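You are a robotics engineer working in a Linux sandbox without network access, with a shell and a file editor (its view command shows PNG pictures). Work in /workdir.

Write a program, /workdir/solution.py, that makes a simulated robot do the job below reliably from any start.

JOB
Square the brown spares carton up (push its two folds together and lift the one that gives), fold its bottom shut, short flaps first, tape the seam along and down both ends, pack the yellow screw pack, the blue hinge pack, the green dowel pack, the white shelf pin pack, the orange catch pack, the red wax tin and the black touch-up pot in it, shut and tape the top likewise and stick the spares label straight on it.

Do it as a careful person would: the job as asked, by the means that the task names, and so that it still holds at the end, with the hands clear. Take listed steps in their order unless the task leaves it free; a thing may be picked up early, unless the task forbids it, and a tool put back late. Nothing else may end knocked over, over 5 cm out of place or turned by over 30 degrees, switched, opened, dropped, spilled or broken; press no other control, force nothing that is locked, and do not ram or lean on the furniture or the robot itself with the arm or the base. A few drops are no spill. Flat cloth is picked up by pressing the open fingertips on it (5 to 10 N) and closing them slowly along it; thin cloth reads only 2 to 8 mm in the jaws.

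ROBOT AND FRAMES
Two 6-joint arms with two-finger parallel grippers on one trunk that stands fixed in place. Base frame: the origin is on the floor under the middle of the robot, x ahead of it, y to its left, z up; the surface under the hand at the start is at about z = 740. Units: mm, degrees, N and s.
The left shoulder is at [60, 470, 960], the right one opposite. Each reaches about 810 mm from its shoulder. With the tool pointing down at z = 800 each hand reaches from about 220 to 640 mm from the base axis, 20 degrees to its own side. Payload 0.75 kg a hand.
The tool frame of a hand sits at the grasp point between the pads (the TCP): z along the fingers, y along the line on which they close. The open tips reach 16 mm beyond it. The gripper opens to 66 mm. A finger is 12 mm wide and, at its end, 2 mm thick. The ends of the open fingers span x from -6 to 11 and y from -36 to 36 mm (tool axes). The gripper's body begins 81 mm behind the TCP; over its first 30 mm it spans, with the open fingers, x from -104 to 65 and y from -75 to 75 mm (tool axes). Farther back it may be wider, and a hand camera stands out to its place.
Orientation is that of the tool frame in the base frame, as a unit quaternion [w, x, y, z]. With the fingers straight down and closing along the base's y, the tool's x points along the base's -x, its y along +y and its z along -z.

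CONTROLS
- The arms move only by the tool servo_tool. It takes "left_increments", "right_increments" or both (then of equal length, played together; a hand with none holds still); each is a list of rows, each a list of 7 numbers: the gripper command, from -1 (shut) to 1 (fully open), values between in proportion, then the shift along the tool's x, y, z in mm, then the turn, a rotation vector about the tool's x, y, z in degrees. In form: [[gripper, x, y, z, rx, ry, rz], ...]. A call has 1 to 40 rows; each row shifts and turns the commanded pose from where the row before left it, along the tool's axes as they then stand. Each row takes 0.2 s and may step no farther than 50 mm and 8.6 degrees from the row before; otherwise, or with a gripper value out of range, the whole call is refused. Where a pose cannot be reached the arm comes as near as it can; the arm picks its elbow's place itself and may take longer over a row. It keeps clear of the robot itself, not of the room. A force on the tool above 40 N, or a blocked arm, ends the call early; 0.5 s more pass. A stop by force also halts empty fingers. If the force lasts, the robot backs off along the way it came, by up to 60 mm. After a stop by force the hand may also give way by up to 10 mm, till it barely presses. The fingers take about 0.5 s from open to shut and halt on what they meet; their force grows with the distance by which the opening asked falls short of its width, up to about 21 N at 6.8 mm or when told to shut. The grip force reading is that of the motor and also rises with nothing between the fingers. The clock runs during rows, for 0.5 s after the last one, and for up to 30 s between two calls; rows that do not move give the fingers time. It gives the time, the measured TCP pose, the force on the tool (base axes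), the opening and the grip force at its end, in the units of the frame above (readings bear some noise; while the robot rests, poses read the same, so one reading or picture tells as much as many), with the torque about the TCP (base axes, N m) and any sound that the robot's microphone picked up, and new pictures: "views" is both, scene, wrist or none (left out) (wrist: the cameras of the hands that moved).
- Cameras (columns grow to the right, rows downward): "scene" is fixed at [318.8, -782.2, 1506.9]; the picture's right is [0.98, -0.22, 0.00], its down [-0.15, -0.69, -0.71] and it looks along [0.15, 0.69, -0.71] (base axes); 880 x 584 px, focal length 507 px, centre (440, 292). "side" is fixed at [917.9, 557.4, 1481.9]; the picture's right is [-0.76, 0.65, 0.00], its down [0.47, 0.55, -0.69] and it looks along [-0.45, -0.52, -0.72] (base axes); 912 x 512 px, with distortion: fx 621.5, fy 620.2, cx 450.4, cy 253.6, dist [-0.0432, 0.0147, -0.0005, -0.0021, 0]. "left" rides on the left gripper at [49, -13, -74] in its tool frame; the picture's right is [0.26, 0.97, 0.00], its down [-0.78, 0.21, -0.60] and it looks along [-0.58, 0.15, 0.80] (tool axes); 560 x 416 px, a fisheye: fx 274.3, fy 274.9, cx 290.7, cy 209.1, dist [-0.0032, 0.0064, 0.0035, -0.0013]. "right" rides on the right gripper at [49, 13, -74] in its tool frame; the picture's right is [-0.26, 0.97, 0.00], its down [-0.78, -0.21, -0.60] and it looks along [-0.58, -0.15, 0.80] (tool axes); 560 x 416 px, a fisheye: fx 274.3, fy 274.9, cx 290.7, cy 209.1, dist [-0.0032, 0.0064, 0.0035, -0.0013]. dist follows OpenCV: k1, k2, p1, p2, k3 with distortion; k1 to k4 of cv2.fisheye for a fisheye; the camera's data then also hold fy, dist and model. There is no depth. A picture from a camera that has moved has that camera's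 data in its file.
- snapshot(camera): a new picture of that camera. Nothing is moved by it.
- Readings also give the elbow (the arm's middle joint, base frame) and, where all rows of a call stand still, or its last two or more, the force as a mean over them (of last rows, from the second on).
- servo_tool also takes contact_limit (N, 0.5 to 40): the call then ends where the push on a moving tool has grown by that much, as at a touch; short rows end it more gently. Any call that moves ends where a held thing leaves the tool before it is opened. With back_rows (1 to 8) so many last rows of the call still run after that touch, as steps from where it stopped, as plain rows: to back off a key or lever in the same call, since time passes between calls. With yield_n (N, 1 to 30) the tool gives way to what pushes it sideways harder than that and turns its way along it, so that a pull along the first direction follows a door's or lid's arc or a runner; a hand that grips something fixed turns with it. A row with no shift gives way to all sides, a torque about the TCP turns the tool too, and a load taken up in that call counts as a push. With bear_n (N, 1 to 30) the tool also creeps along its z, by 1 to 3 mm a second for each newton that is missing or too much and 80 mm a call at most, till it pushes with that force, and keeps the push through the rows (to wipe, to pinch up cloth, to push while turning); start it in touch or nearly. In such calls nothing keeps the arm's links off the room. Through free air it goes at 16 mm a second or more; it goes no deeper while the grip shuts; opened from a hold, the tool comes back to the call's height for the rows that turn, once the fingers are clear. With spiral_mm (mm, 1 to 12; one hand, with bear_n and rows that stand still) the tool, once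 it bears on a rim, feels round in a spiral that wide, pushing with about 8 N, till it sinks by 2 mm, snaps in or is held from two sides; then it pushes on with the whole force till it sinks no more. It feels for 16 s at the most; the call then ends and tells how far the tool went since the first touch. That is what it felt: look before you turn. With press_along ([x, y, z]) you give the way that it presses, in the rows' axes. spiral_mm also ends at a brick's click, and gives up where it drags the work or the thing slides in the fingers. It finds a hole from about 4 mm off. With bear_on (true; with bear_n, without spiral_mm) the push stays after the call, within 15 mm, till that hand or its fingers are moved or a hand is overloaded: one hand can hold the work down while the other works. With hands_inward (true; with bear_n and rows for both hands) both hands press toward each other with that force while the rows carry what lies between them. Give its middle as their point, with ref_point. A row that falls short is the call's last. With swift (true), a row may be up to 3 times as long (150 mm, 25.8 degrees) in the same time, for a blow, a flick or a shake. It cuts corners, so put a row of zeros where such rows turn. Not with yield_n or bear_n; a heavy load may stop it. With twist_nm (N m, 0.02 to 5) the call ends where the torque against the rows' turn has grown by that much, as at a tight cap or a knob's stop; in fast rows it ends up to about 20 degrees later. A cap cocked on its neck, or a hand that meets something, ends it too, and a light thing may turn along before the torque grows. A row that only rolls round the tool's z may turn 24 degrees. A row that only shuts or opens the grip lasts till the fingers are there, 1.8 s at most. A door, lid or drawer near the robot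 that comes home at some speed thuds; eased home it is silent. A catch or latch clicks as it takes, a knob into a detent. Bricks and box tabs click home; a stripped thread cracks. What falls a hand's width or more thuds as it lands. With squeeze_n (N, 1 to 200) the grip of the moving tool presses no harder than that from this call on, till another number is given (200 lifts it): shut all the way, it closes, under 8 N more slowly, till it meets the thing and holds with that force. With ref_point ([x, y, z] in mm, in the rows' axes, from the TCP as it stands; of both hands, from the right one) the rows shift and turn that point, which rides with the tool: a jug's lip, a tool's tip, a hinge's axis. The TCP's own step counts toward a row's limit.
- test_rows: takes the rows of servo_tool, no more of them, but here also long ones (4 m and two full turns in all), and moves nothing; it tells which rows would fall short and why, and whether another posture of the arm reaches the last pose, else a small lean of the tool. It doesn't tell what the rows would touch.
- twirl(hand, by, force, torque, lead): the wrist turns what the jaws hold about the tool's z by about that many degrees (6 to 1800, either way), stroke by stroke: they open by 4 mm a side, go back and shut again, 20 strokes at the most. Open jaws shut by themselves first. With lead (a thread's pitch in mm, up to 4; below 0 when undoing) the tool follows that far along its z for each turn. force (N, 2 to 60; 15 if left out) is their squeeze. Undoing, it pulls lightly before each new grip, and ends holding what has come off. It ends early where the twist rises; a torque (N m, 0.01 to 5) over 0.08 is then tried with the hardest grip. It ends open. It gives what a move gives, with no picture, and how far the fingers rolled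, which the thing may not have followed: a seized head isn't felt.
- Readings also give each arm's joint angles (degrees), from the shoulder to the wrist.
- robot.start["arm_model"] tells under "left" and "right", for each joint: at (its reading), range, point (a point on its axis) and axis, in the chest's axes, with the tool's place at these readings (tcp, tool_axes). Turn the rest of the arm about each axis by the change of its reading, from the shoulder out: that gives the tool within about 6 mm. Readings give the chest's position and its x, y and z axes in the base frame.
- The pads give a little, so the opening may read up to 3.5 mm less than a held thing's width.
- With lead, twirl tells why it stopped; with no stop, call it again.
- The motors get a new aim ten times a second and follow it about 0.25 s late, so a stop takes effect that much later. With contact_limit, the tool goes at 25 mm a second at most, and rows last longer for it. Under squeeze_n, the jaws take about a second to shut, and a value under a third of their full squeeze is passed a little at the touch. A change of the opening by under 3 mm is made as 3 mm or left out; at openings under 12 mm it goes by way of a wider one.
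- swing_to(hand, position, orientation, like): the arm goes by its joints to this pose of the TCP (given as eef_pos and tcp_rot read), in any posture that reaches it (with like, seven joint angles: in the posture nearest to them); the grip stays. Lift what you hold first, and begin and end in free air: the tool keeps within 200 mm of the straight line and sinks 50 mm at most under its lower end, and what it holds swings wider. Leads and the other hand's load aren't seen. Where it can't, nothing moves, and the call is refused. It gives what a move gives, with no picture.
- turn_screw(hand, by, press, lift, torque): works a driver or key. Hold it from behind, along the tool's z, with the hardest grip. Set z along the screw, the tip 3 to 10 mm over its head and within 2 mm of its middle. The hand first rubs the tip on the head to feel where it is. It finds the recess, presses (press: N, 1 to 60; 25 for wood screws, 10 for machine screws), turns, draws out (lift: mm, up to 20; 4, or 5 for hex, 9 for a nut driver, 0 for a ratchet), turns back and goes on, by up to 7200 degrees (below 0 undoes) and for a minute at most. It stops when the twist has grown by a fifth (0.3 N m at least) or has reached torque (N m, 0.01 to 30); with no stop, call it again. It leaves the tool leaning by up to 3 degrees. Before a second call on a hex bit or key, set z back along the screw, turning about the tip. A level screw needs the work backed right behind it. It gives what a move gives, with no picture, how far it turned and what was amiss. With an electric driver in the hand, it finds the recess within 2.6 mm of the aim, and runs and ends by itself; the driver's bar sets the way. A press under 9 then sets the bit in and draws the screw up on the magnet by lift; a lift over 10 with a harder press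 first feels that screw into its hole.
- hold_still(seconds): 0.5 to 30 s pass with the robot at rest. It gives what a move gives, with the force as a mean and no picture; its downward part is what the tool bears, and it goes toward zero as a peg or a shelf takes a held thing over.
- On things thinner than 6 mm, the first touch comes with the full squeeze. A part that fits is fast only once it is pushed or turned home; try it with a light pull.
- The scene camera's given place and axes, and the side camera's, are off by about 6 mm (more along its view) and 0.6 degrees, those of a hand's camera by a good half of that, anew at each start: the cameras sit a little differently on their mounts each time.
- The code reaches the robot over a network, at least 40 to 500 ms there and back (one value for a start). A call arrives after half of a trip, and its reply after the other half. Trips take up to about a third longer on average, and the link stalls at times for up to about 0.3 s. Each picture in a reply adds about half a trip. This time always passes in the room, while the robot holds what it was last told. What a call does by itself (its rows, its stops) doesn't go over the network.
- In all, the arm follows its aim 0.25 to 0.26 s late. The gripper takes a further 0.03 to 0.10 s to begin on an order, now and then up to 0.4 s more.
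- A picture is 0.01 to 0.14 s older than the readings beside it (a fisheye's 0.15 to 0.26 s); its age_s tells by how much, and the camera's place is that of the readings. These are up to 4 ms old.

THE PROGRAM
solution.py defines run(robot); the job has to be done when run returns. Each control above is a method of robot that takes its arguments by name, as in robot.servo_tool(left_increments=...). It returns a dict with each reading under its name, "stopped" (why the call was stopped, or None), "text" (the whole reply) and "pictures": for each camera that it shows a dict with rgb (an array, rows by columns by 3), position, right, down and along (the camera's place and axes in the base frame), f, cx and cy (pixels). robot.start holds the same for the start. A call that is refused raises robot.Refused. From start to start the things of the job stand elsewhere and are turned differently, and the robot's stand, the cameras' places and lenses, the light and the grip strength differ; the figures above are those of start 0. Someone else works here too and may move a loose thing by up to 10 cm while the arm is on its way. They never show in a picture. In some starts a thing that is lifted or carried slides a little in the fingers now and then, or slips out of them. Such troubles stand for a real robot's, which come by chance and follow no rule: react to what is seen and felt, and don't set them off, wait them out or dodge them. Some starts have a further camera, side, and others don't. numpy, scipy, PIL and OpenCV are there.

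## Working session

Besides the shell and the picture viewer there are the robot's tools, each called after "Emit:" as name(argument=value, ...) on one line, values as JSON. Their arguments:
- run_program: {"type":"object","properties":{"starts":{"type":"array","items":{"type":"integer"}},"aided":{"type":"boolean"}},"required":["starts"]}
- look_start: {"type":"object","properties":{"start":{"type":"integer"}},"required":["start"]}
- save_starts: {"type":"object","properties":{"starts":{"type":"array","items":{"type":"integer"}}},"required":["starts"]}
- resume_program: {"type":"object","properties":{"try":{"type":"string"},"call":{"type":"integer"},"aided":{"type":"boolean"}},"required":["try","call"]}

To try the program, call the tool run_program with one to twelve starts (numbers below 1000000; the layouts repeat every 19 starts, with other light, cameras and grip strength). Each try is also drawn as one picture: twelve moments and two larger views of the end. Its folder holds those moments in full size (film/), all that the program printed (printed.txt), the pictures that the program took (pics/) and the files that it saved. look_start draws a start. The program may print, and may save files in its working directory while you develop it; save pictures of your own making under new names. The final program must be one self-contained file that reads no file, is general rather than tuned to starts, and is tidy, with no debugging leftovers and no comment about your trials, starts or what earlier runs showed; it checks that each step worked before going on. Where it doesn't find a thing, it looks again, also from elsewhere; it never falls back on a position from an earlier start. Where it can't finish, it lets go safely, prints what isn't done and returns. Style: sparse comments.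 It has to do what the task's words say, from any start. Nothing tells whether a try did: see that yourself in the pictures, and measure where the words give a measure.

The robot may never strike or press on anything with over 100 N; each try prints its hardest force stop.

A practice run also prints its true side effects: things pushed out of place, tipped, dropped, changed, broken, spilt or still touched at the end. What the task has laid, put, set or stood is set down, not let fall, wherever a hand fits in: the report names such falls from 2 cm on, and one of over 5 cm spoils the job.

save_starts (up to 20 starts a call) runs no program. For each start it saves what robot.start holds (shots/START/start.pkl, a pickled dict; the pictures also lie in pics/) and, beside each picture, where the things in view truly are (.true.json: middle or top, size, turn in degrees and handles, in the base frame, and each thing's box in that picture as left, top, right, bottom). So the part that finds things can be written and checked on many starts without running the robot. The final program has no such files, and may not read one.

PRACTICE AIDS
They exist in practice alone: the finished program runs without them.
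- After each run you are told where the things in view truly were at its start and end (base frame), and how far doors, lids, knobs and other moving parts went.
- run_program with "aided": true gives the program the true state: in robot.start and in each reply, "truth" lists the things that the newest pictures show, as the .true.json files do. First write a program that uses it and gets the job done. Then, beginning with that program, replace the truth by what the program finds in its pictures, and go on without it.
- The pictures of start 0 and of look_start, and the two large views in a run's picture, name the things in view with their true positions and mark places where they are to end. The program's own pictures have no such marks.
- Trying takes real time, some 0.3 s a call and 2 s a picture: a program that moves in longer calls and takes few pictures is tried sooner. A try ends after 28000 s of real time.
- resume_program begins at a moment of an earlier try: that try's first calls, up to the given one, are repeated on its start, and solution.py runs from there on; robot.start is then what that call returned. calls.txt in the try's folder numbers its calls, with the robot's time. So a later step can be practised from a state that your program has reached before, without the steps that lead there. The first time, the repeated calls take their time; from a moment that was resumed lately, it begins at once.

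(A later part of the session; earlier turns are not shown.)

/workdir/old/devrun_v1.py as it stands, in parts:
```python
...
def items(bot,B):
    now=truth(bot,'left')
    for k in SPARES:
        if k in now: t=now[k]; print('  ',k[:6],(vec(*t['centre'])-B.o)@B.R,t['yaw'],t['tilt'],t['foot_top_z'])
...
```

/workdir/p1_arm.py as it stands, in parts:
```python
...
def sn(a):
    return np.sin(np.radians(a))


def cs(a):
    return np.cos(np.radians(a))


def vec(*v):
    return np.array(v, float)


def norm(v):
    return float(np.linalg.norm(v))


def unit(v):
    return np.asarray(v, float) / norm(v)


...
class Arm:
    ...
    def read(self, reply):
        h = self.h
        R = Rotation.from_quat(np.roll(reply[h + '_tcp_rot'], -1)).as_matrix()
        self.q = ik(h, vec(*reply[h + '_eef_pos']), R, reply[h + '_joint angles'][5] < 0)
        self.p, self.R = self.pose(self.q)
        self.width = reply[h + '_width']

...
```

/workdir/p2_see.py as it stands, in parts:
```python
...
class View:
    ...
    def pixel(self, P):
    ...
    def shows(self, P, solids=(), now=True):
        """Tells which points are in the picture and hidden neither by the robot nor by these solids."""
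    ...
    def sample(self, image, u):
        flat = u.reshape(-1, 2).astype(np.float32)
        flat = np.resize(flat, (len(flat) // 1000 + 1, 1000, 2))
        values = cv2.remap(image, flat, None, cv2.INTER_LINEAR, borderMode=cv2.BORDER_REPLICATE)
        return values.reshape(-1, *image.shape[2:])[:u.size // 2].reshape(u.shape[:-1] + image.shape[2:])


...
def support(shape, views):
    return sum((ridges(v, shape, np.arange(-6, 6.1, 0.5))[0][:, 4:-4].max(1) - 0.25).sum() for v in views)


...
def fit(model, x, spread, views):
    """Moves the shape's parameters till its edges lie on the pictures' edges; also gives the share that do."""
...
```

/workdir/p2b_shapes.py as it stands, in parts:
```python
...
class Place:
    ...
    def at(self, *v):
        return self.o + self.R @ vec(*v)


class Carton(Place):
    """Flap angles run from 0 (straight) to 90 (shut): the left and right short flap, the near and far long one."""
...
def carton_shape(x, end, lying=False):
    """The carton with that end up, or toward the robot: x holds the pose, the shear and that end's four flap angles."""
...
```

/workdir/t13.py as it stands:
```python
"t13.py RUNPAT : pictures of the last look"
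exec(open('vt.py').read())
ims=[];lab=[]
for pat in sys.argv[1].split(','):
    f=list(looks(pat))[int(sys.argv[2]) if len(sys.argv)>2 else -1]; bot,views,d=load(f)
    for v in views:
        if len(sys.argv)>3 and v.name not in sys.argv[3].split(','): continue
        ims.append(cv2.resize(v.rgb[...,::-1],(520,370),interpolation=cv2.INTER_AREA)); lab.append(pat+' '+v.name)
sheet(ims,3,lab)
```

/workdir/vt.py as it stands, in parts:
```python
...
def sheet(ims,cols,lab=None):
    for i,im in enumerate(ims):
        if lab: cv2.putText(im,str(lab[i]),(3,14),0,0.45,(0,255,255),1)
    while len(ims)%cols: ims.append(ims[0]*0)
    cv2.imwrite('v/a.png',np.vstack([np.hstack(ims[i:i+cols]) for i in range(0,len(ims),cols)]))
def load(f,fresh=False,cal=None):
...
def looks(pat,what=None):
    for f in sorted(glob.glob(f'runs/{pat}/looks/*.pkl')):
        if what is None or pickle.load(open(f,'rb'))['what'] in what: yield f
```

View /workdir/v/a.png

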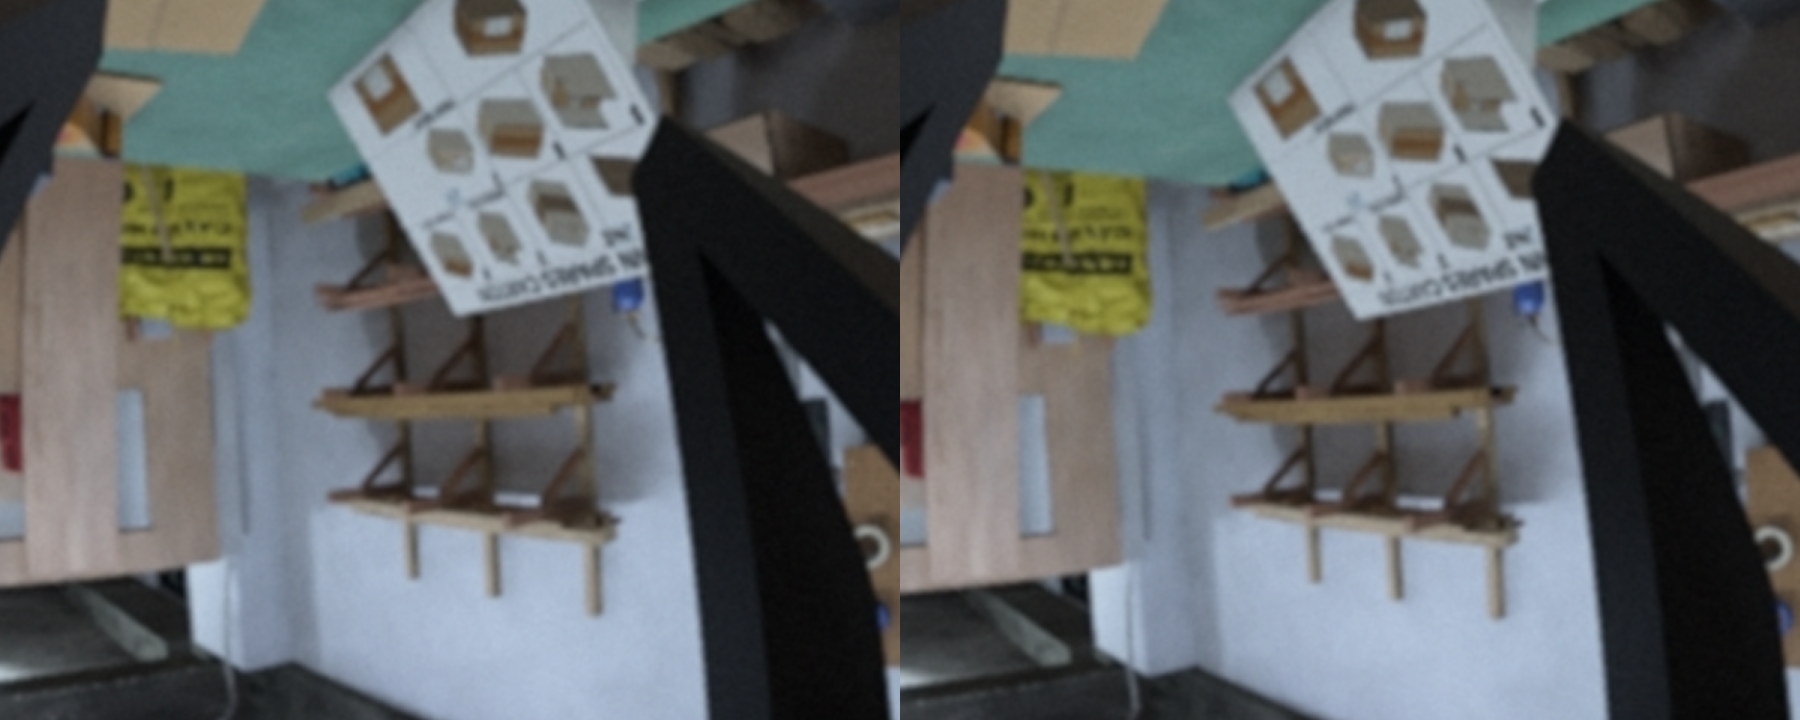

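```bash
cd /workdir; export OMP_NUM_THREADS=1; ls v | head -50; grep -il sheet old/* *.py | head; cat > t20.py <<'E'
exec(open('vt.py').read())
best=[]
for f in looks('06[34]_start*'):
    bot,views,d=load(f)
    for v in views:
        c=vec(760,30,850)
        if v.name=='side' or v.p[0]>620 or not v.shows(c+np.array([[0,0,0],[-40,200,-90],[-40,-200,-90]])).all(): continue
        n=unit(vec(-1,0,.55)); r=v.p-c; best.append((v.f[0]**2*(unit(r)@n)/norm(r)**2*cv2.Laplacian(cv2.GaussianBlur(v.rgb,(0,0),1),cv2.CV_32F).std(),f,v.rgb,v.pixel(c+np.array([(x*sn(30),y,x*cs(30)) for x in(160,-160) for y in(260,-260)]))))
    best.sort(key=lambda b:-b[0]); best=best[:2]
ims=[cv2.warpPerspective(im[...,::-1],cv2.getPerspectiveTransform(u.astype(np.float32),np.float32([[0,0],[1000,0],[0,620],[1000,620]])),(1000,620),flags=cv2.INTER_CUBIC) for _,f,im,u in best]
sheet(ims,2)
E
python t20.py
```

```text
013_start0.pkl
013_start4.pkl
a.png
b.png
d1.txt
d2.txt
m1.png
m2.png
dry.py
t11.py
t12.py
t13.py
t14.py
t16.py
t19.py
t20.py
t6.py
vt.py
```

View /workdir/v/a.png

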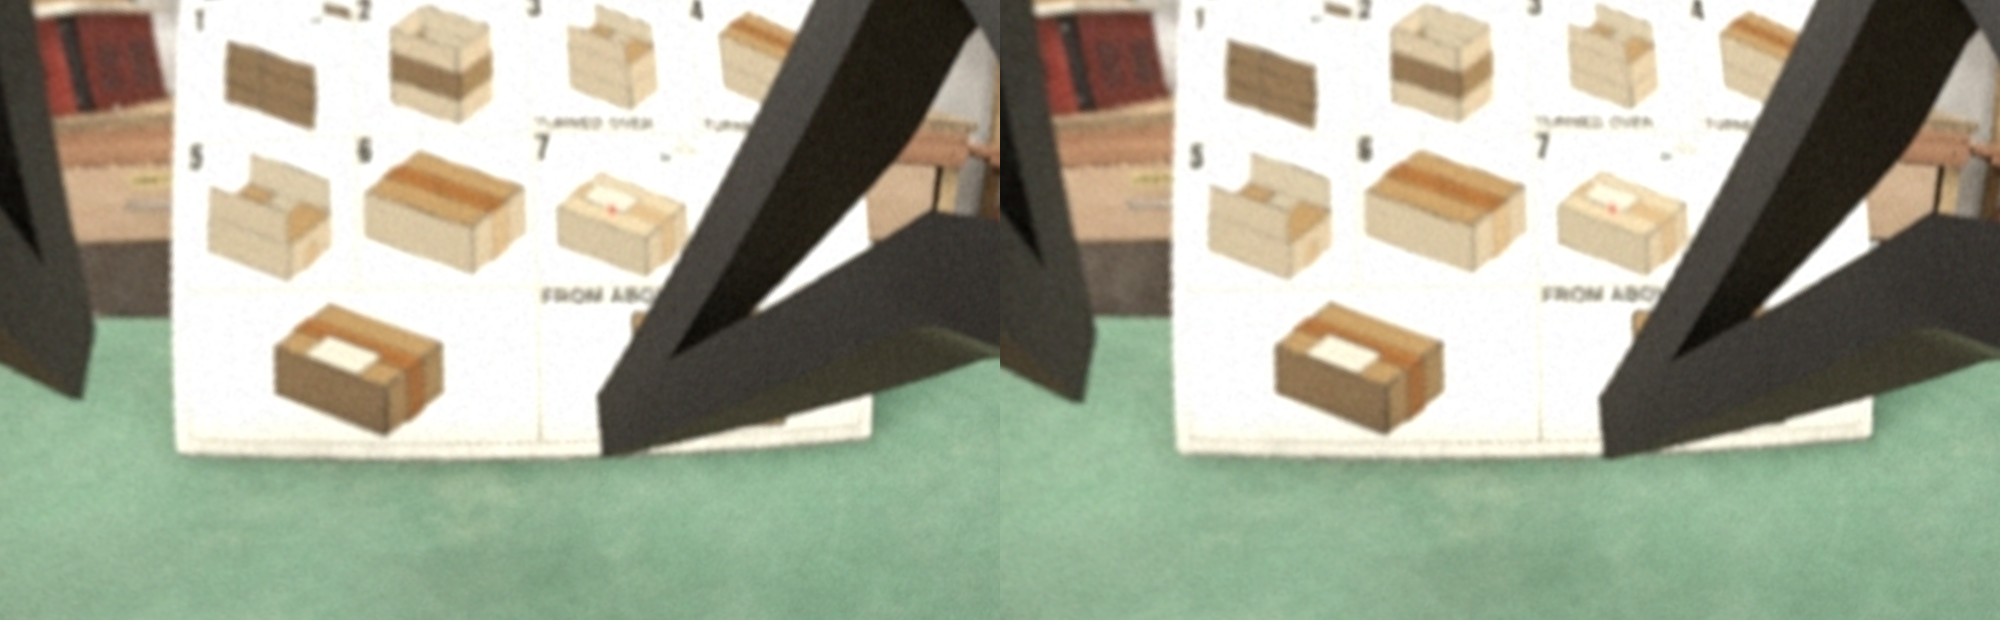

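```bash
cd /workdir; python -c "
import cv2
im=cv2.imread('runs/064_start14/film.png'); print(im.shape); h=im.shape[0]; cv2.imwrite('v/a.png',im[int(h*0.55):])"; python - <<'E'
import pickle
d=pickle.load(open('/workdir/runs/064_start14/looks/039.pkl','rb'))
for k,t in d['truth'].items(): print(k,{a:b for a,b in t.items() if a not in('name','box','boxes')})
E
```

```text
(1000, 1280, 3)
carton {'centre': [391.0, -27.0, 792.0], 'size': [240.0, 101.0, 4.0], 'yaw': -27.0, 'tilt': 90, 'foot_top_z': [742.0, 843.0]}
spares label {'centre': [369.0, -66.0, 845.0], 'size': [76.0, 114.0, 0.0], 'yaw': -118.0, 'tilt': 0, 'foot_top_z': [844.0, 845.0]}
red carton tape gun {'centre': [412.0, -341.0, 778.0], 'size': [307.0, 125.0, 58.0], 'yaw': 8.0, 'tilt': 0, 'foot_top_z': [749.0, 807.0], 'handles': [[322.0, -372.0, 778.0]]}
label feeder {'centre': [446.0, -470.0, 786.0], 'size': [120.0, 118.0, 75.0], 'yaw': -82.0, 'tilt': 0, 'foot_top_z': [749.0, 824.0]}
right top flap {'centre': [421.0, -141.0, 839.0], 'handles': [[390.0, -125.0, 839.0]], 'moves': 'turns', 'axis': [-0.46, -0.89, 0.0], 'pivot': [459.0, -160.0, 839.0], 'now': 90.0, 'shut_open': [90.0, 0.0]}
left top flap {'centre': [281.0, -69.0, 839.0], 'handles': [[312.0, -84.0, 839.0]], 'moves': 'turns', 'axis': [0.46, 0.89, 0.0], 'pivot': [243.0, -49.0, 839.0], 'now': 90.0, 'shut_open': [90.0, 0.0]}
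tape gun board {'centre': [415.0, -404.0, 744.0], 'size': [270.0, 330.0, 9.0], 'yaw': -82.0, 'tilt': 0, 'foot_top_z': [740.0, 749.0]}
front top flap {'centre': [371.0, -66.0, 843.0], 'handles': [[355.0, -97.0, 843.0]], 'moves': 'turns', 'axis': [0.89, -0.46, 0.0], 'pivot': [391.0, -27.0, 843.0], 'now': 90.2, 'shut_open': [90.0, 0.0]}
back top flap {'centre': [331.0, -143.0, 843.0], 'handles': [[347.0, -113.0, 843.0]], 'moves': 'turns', 'axis': [-0.89, 0.46, 0.0], 'pivot': [311.0, -182.0, 843.0], 'now': 90.1, 'shut_open': [90.0, 0.0]}
back wall {'centre': [311.0, -182.0, 792.0], 'moves': 'turns', 'axis': [0.0, 0.0, -1.0], 'pivot': [419.0, -235.0, 792.0], 'now': 90.2, 'shut_open': [90.0, 0.0]}
left wall {'centre': [243.0, -49.0, 792.0], 'moves': 'turns', 'axis': [0.0, 0.0, -1.0], 'pivot': [205.0, -125.0, 792.0], 'now': 89.8, 'shut_open': [90.0, 0.0]}
spares board {'centre': [430.0, 358.0, 744.0], 'size': [200.0, 320.0, 9.0], 'yaw': -96.0, 'tilt': 0, 'foot_top_z': [740.0, 749.0]}
right wall {'centre': [459.0, -160.0, 792.0], 'moves': 'turns', 'axis': [0.0, 0.0, -1.0], 'pivot': [497.0, -84.0, 792.0], 'now': 89.8, 'shut_open': [90.0, 0.0]}
```

View /workdir/v/a.png

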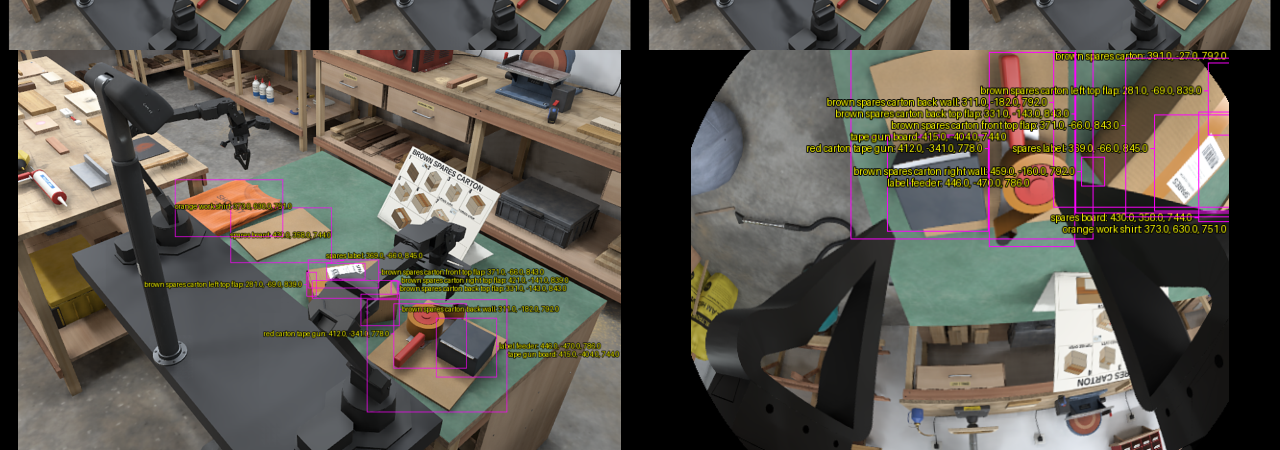

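```bash
cd /workdir; export OMP_NUM_THREADS=1; python - <<'E'
import pickle,glob
for f in sorted(glob.glob('/workdir/runs/062_start2/looks/*.pkl'))[-3:]:
    d=pickle.load(open(f,'rb')); print(d['what'],d['t'],d['truth'].get('red carton tape gun'),d['hand'][0])
E
tail -12 runs/062_start2/calls.txt; grep -n "def put_gun" -B45 -A8 runs/062_start2/solution.py | sed -n 12,60p; python t13.py 062_start2 -1
```

```text
grip 532.8 {'name': 'red carton tape gun', 'centre': [540.0, -201.0, 1011.0], 'size': [307.0, 125.0, 58.0], 'yaw': 30.0, 'tilt': 95, 'foot_top_z': [853.0, 1170.0], 'handles': [[516.0, -197.0, 1103.0]]} [ 522.67514136 -188.64679681 1117.2033382 ]
grip 537.7 {'name': 'red carton tape gun', 'centre': [509.0, -196.0, 1014.0], 'size': [307.0, 125.0, 58.0], 'yaw': -24.0, 'tilt': 91, 'foot_top_z': [856.0, 1171.0], 'handles': [[488.0, -184.0, 1106.0]]} [ 496.58643629 -174.59036263 1119.48390343]
failed 626.1 {'name': 'red carton tape gun', 'centre': [475.0, -203.0, 771.0], 'size': [307.0, 125.0, 58.0], 'yaw': -144.0, 'tilt': 4, 'foot_top_z': [737.0, 806.0], 'handles': [[541.0, -134.0, 769.0]]} [ 446.72181011 -357.59675737 1069.55438247]
234 594.9 s servo_tool
235 597.7 s servo_tool
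236 600.5 s servo_tool
237 602.3 s servo_tool
238 607.9 s servo_tool
239 614.5 s servo_tool
240 623.1 s servo_tool
241 626.1 s servo_tool
242 626.2 s snapshot
243 626.3 s snapshot
244 626.4 s snapshot
245 626.5 s snapshot
1018-        return p + G[:, 1] * 2.5 * (push @ G[:, 1]), R, -1, np.r_[push + Z * GUN_WEIGHT, moment]
1019-
1020-    def on(self, B, a, z, lean=0, along=0, up=0, v=0):
1021-        return self.hand(B.at(a, v, z), B.yaw - 90, lean, B.a * along + Z * up)
1022-
1023-    def resting(self, pitch, lean, x):
1024-        """The waypoint with the nose on the board and the handle raised, canted or swung to keep the wrist off its stop."""
1025-        rise, raised = 258 * sn(pitch) - 12 * sn(pitch) ** 2 + 29 * (cs(pitch) - 1), min(1, pitch / 40)
1026-        for k in np.arange(0, 20, 0.5):
1027-            p = self.home.at(x, 240 * cs(pitch) * sn(k * raised), rise)
1028-            R = rot(self.home.a, k * (raised - 1)) @ tool(self.home.yaw - k * raised, lean, 180)
1029-            if -170 < ik('right', p, R)[5] - self.roll_offset < 0:
1030-                break
1031-        return p, R, -1, Z * min(pitch / 6, 2 + pitch / 45)
1032-
1033-    def way_to(self, B):
1034-        turns = np.linspace(self.home.yaw - 20, B.yaw - 90, 6)
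1035-        spots = np.linspace(vec(370, -380, 1100), vec(430, -370, 1100), 6)
1036-        return [(p, tool(yaw, 14 - self.splay, 180), -1, Z * GUN_WEIGHT) for p, yaw in zip(spots, turns)] + [self.on(B, 185, 865 - B.o[2])]
1037-
1038-
1039-def take_gun(bot, gun):
1040-    """Grips the handle from above and lifts it, so that the gun pivots nose down in the jaws."""
1041-    G, R = gun.home, gun.resting(0, 6, 0)[1]
1042-    bot.move('right', (G.at(0, 20, 150), tool(G.yaw - 25, 10, 180), 0.7), (G.at(0, 0, 45), rot(Z, -5) @ R), settle=1)
1043-    bot.move('right', (G.o, R), step=10, settle=1)
1044-    bot.jaws(['right'], -1)
1045-    if not 18 < bot.right.width < 28:
1046-        raise Stuck('the tape gun was missed')
1047-    back = (370 - G.o[0]) / G.a[0]
1048-    way = [gun.resting(p, min(6, 90 - SPLAY - p), back * p / 76) for p in steps(0, 76, 8)]
1049-    bot.move('right', *way, (way[-1][0] + 70 * Z, rot(Z, -5) @ way[-1][1], -1, Z * GUN_WEIGHT), step=10, turn=3)
1050-
1051-
1052:def put_gun(bot, B, gun):
1053-    way = [gun.resting(p, 6 + p / 8, 250 * (1 - cs(p))) for p in np.linspace(56, 0, 8)]
1054-    bot.move('right', *gun.way_to(B)[::-1], (way[0][0] + 80 * Z, rot(Z, -5) @ way[0][1]), step=20, turn=5)
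1055-    bot.move('right', *way, (gun.home.at(0, 0, -3),), step=10, turn=3, hold=2)
1056-    bot.jaws(['right'], 0.7)
1057-    bot.move('right', (gun.home.at(0, 0, 45), rot(Z, -5) @ way[-1][1]), (gun.home.at(0, 20, 150), tool(gun.home.yaw - 25, 10, 180)), step=15)
1058-
1059-
1060-def steady(B, z, force=0):
```

View /workdir/v/a.png

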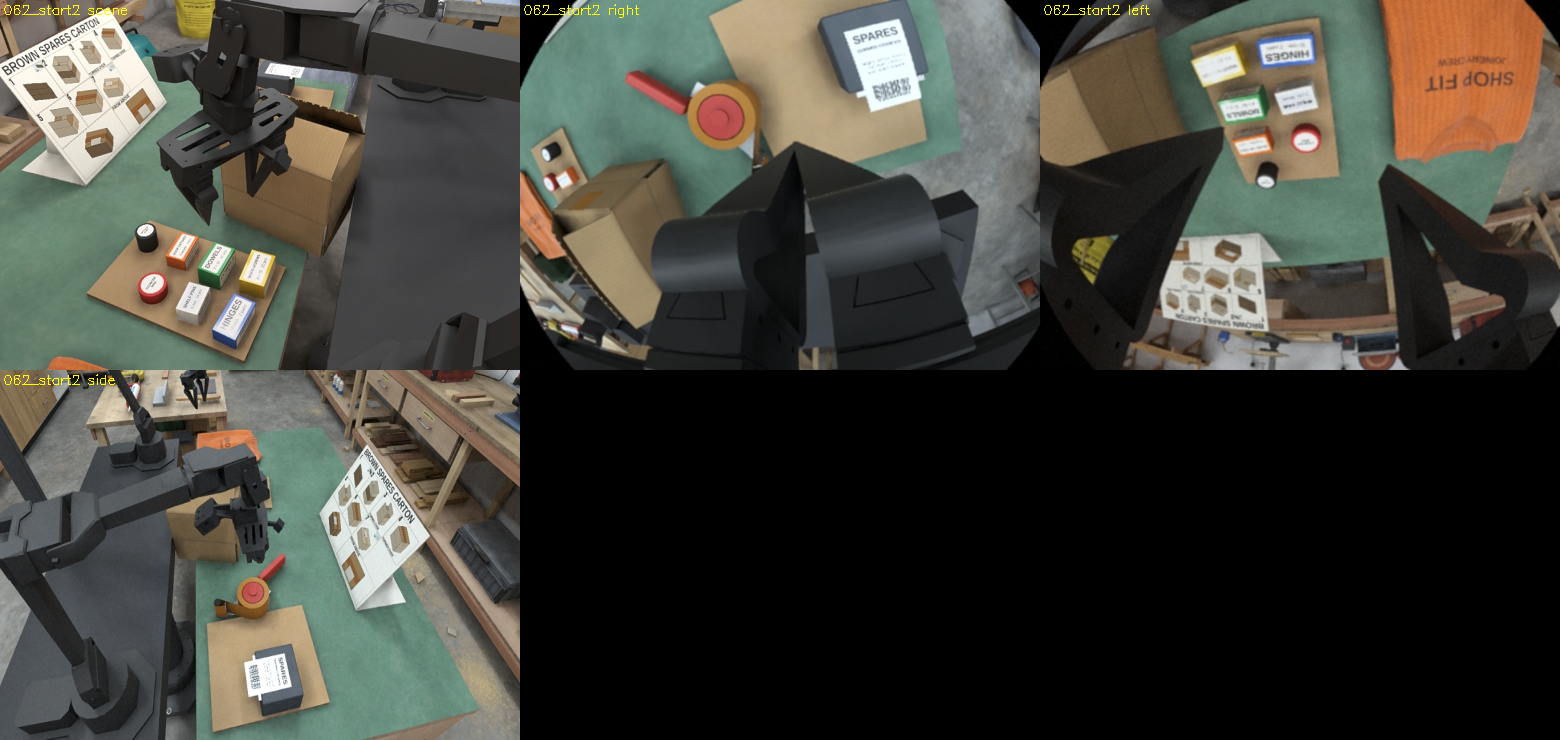

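```bash
cd /workdir; export OMP_NUM_THREADS=1; cp p2c_look.py old/p2c_064.py; cp p3_job.py old/p3_064.py; cp p4_run.py old/p4_064.py; cp devrun.py old/devrun_064.py; cat > t21.py <<'E'
exec(open('vt.py').read())
I=lambda x:np.round(x).astype(int).tolist()
for f in looks('06[34]_start*',['opens']):
    bot,views,d=load(f); m=lambda x:carton_shape(x,'bottom',True); out=[]
    for vs in (views,[v for v in views if v.name!='side']):
        r=[fit(m,(*d['guess'],sh,0,0,0,0),(6,6,3,4,0,0,0,0),vs) for sh in(29,3)]; out.append(' '.join('%s %.2f/%.0f'%(I(x[3]),s,support(m(x),vs)) for x,s in r))
    print(f[5:16],d['truth'].get('right wall',{}).get('now'),*out,sep=' | ')
ims=[]
def profile(views,C):
    s=np.r_[np.arange(-190,-126,6),np.arange(-114,115,19),np.arange(130,191,6)]; shape=carton_shape(np.r_[C.pose,90,90,90,90,90],C.end)
    P=np.array([[C.at(np.clip(a,-125,125),v,min(3,125-abs(a))) for v in(-42,-10,10,42)] for a in s]); rows=[]
    for v in views:
        sat=v.sample(v.hsv,v.pixel(P))[...,1]; d=sat[:,1:3].mean(1)-sat[:,::3].mean(1); ok=v.shows(P,shape.solids).all(1)
        rows.append(v.name[:2]+' '+' '.join('%3d'%(100*x) if k else '  .' for x,k in zip(d,ok)))
    return s,rows
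for f in looks('064_start*',['carton']):
    bot,views,d=load(f)
    if d['step'][0] not in (6,7,15) or f[14] in '5': continue
    s,rows=profile(sorted(views,key=lambda v:v.name),Carton(d['true'],d['carton'][0])); print(f[9:16],d['step'],*rows,sep='\n')
print('  ',' '.join('%3d'%(abs(x)-125 if abs(x)>125 else 0) for x in s))
E
python t21.py
```

```text
064_start0/ | 29.9 | 31 0.46/73 17 0.14/-63 | 30 0.47/14 3 0.02/-56
064_start14 | 29.0 | 30 0.67/162 16 0.26/37 | 30 0.67/67 2 0.13/-47
064_start3/ | 28.8 | 30 0.54/112 14 0.24/24 | 30 0.49/43 5 0.20/-26
064_start5/ | 28.6 | 30 0.68/168 9 0.19/-55 | 30 0.67/99 8 0.19/-36
064_start7/ | 28.2 | 28 0.57/70 6 0.19/-37 | 29 0.60/44 4 0.21/-25
064_start9/ | 2.0 | 34 0.19/-47 4 0.44/115 | 28 0.16/-20 5 0.28/12
start0/
(6, 'tape')
le   1   5  17  28  32  33  33  33  34  36  36  34   .   .  26  24  24  26  26  29  31  32  34  40  38   .   .   .   .   .   .   .   .   .   .
ri   .   .   .   .   .   .   .   .   .   .   .   .   .   .   .  27  22  17  12  11  11  13  17  20  24  22  21  20  20  20  19  20  17  10   3
sc   .   .   .   .   .   .   .   .   .   .   .   .   .   .   .   .   .   .   .   .   .   .   .   .   .   .   .   .   .   .   .   .   .   .   .
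si   .   .   .   .   .   .   .   .   .   .  31  28  28  28  29  29  30  31  31  32  33  33  34  35  27  20  11  -3  -8 -14 -14  -7  -4   0   2
start0/
(7, 'slide')
le   4  21  29  29  29  29  29  29  30  31  32  25  27  29  30  30  30   .   .   .   .   .   .   .   .   .   .   .   .   .   .   .   .   .   .
ri   .   .   .   .   .   .   .   .   .   .   .  33   .   .   .   .   .   .   .   .   .   .   .   .   .   .   .   .   .  30  30  31  23   6   0
sc   .   .   .   .   .   .   .   .   .   .   .   .   .   .   .   .   .   .   .   .   .   .   .   .   .   .   .   .   .   .   .   .   .   .   .
si   2  20  30  31  31  31  32  32  32  34  37  22  22  23  23  24  25  25  25  26  26  27  28  46  48   .   .   .   .   .   .   .   .   .   .
start14
(6, 'tape')
le   0   1   8  20  30  33  33  33   .   .   .   .   .   .   .  26  26  27  28  30  32  32  34  37  36   .   .   .   .   .   .   .   .   .   .
ri   .   .   .   .   .   .   .   .   .   .   .   .   .   .  21  16   9   1  -2  -3  -3   0   4   9  22  19  18  18  17  18  18  16  16  12   4
sc   7   7   9  11  14  14  14  14  13  14  14  24  24  25  26  26  27  27  28  28  28   .   .   .   .   .   .   .   .   .   .   .   .   .   .
si   .   .   .   .   .   .   .   .   .   .   .   .   .   .   .   .   .   .   .   .   .   .   .   .   .   .   .   .   .   .   .   .   .   .   .
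start14
(7, 'slide')
le   0   3  18  28  30  30  30  30  30  30  32  32  32  32  33  33  34  34  34  33  33  33   .   .   .   .   .   .   .   .   .   .   .   .   .
ri   .   .   .   .   .   .   .   .   .   .   .  -5 -12 -15 -17 -18 -16 -12  -7   0   7  13  18  23  32  31  30  29  30  29  29  28  27   7   0
sc   .   .   .   .   .   .   .   .   .   .  43  41  30  30  29  30  30  30  30  29  29  28  28   .   .   .   .   .   .   .   .   .   .   .   .
si   .   .   .   .   .   .   .   .   .   .   .   .   .   .   .   .   .   .   .   .   .   .   .   .   .   .   .   .   .   .   .   .   .   .   .
start14
(15, 'tape')
le  20  22  21  21  20  20   .   .   .   .   .   .   .   .   .  23  24  22  25  30  32  33  33  32  30   .   .   .   .   .   .   .   .   .   .
ri   .   .   .   .   .   .   .   .   .   .   .   .   .   .  22  17   9   0  -4  -6  -5  -2   1   6  23  21  20  20  19  19  17  17  16  17  15
sc  11  11  12  11  12  12  11  11  12  13  14  24  22  23  23  24  24  26  27  27   .   .   .   .   .   .   .   .   .   .   .   .   .   .   .
si   .   .   .   .   .   .   .   .   .   .   .   .   .   .   .   .   .   .   .   .   .   .   .   .   .   .   .   .   .   .   .   .   .   .   .
start7/
(6, 'tape')
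le   0   2   9  19  23  23  24  26  26  26  27  32   .   .  22  21  23  26  27  28  29  29  30  30  31   .   .   .   .   .   .   .   .   .   .
ri   .   .   .   .   .   .   .   .   .   .   .   .   .   .  30  28  26  23  19  17  17  19  22  25  25  25  24  24  24  24  23  23  19   7   0
sc   .   .   .   .   .   .   .   .   .   .  21  28  27  27   .   .   .   .   .   .   .   .   .   .   .   .   .   .   .   .   .   .   .   .   .
si   .   .   .   .   .   .   .   .   .  10  18  27   .   .   .   .   .   .   .   .   .   .   .   .   .   .   .   .   .   .   .   .   .   .   .
start7/
(7, 'slide')
le   5  23  28  28  27  27  27  28  28  29  28  -5 -10 -11  -6   0   9  23  26  26  25  22  19   5   .   .   .   .   .   .   .   .   .   .   .
ri   .   .   .   .   .   .   .   .   .   .   .  11   1   0   .   .   .   .   .   .  23  27  32  31  31  30  30  30  30  30  30  28   9   0   0
sc   .   .   .   .   .   .   .   .   .   .  25  25   .   .   .   .   .   .   .   .   .   .   .   .   .   .   .   .   .   .   .   .   .   .   .
si   .   .   .   .   .   .   .   .   .   .  28  29  27  27   .   .   .   .   .   .   .   .   .   .   .   .   .   .   .   .   .   .   .   .   .
    65  59  53  47  41  35  29  23  17  11   5   0   0   0   0   0   0   0   0   0   0   0   0   0   5  11  17  23  29  35  41  47  53  59  65
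```

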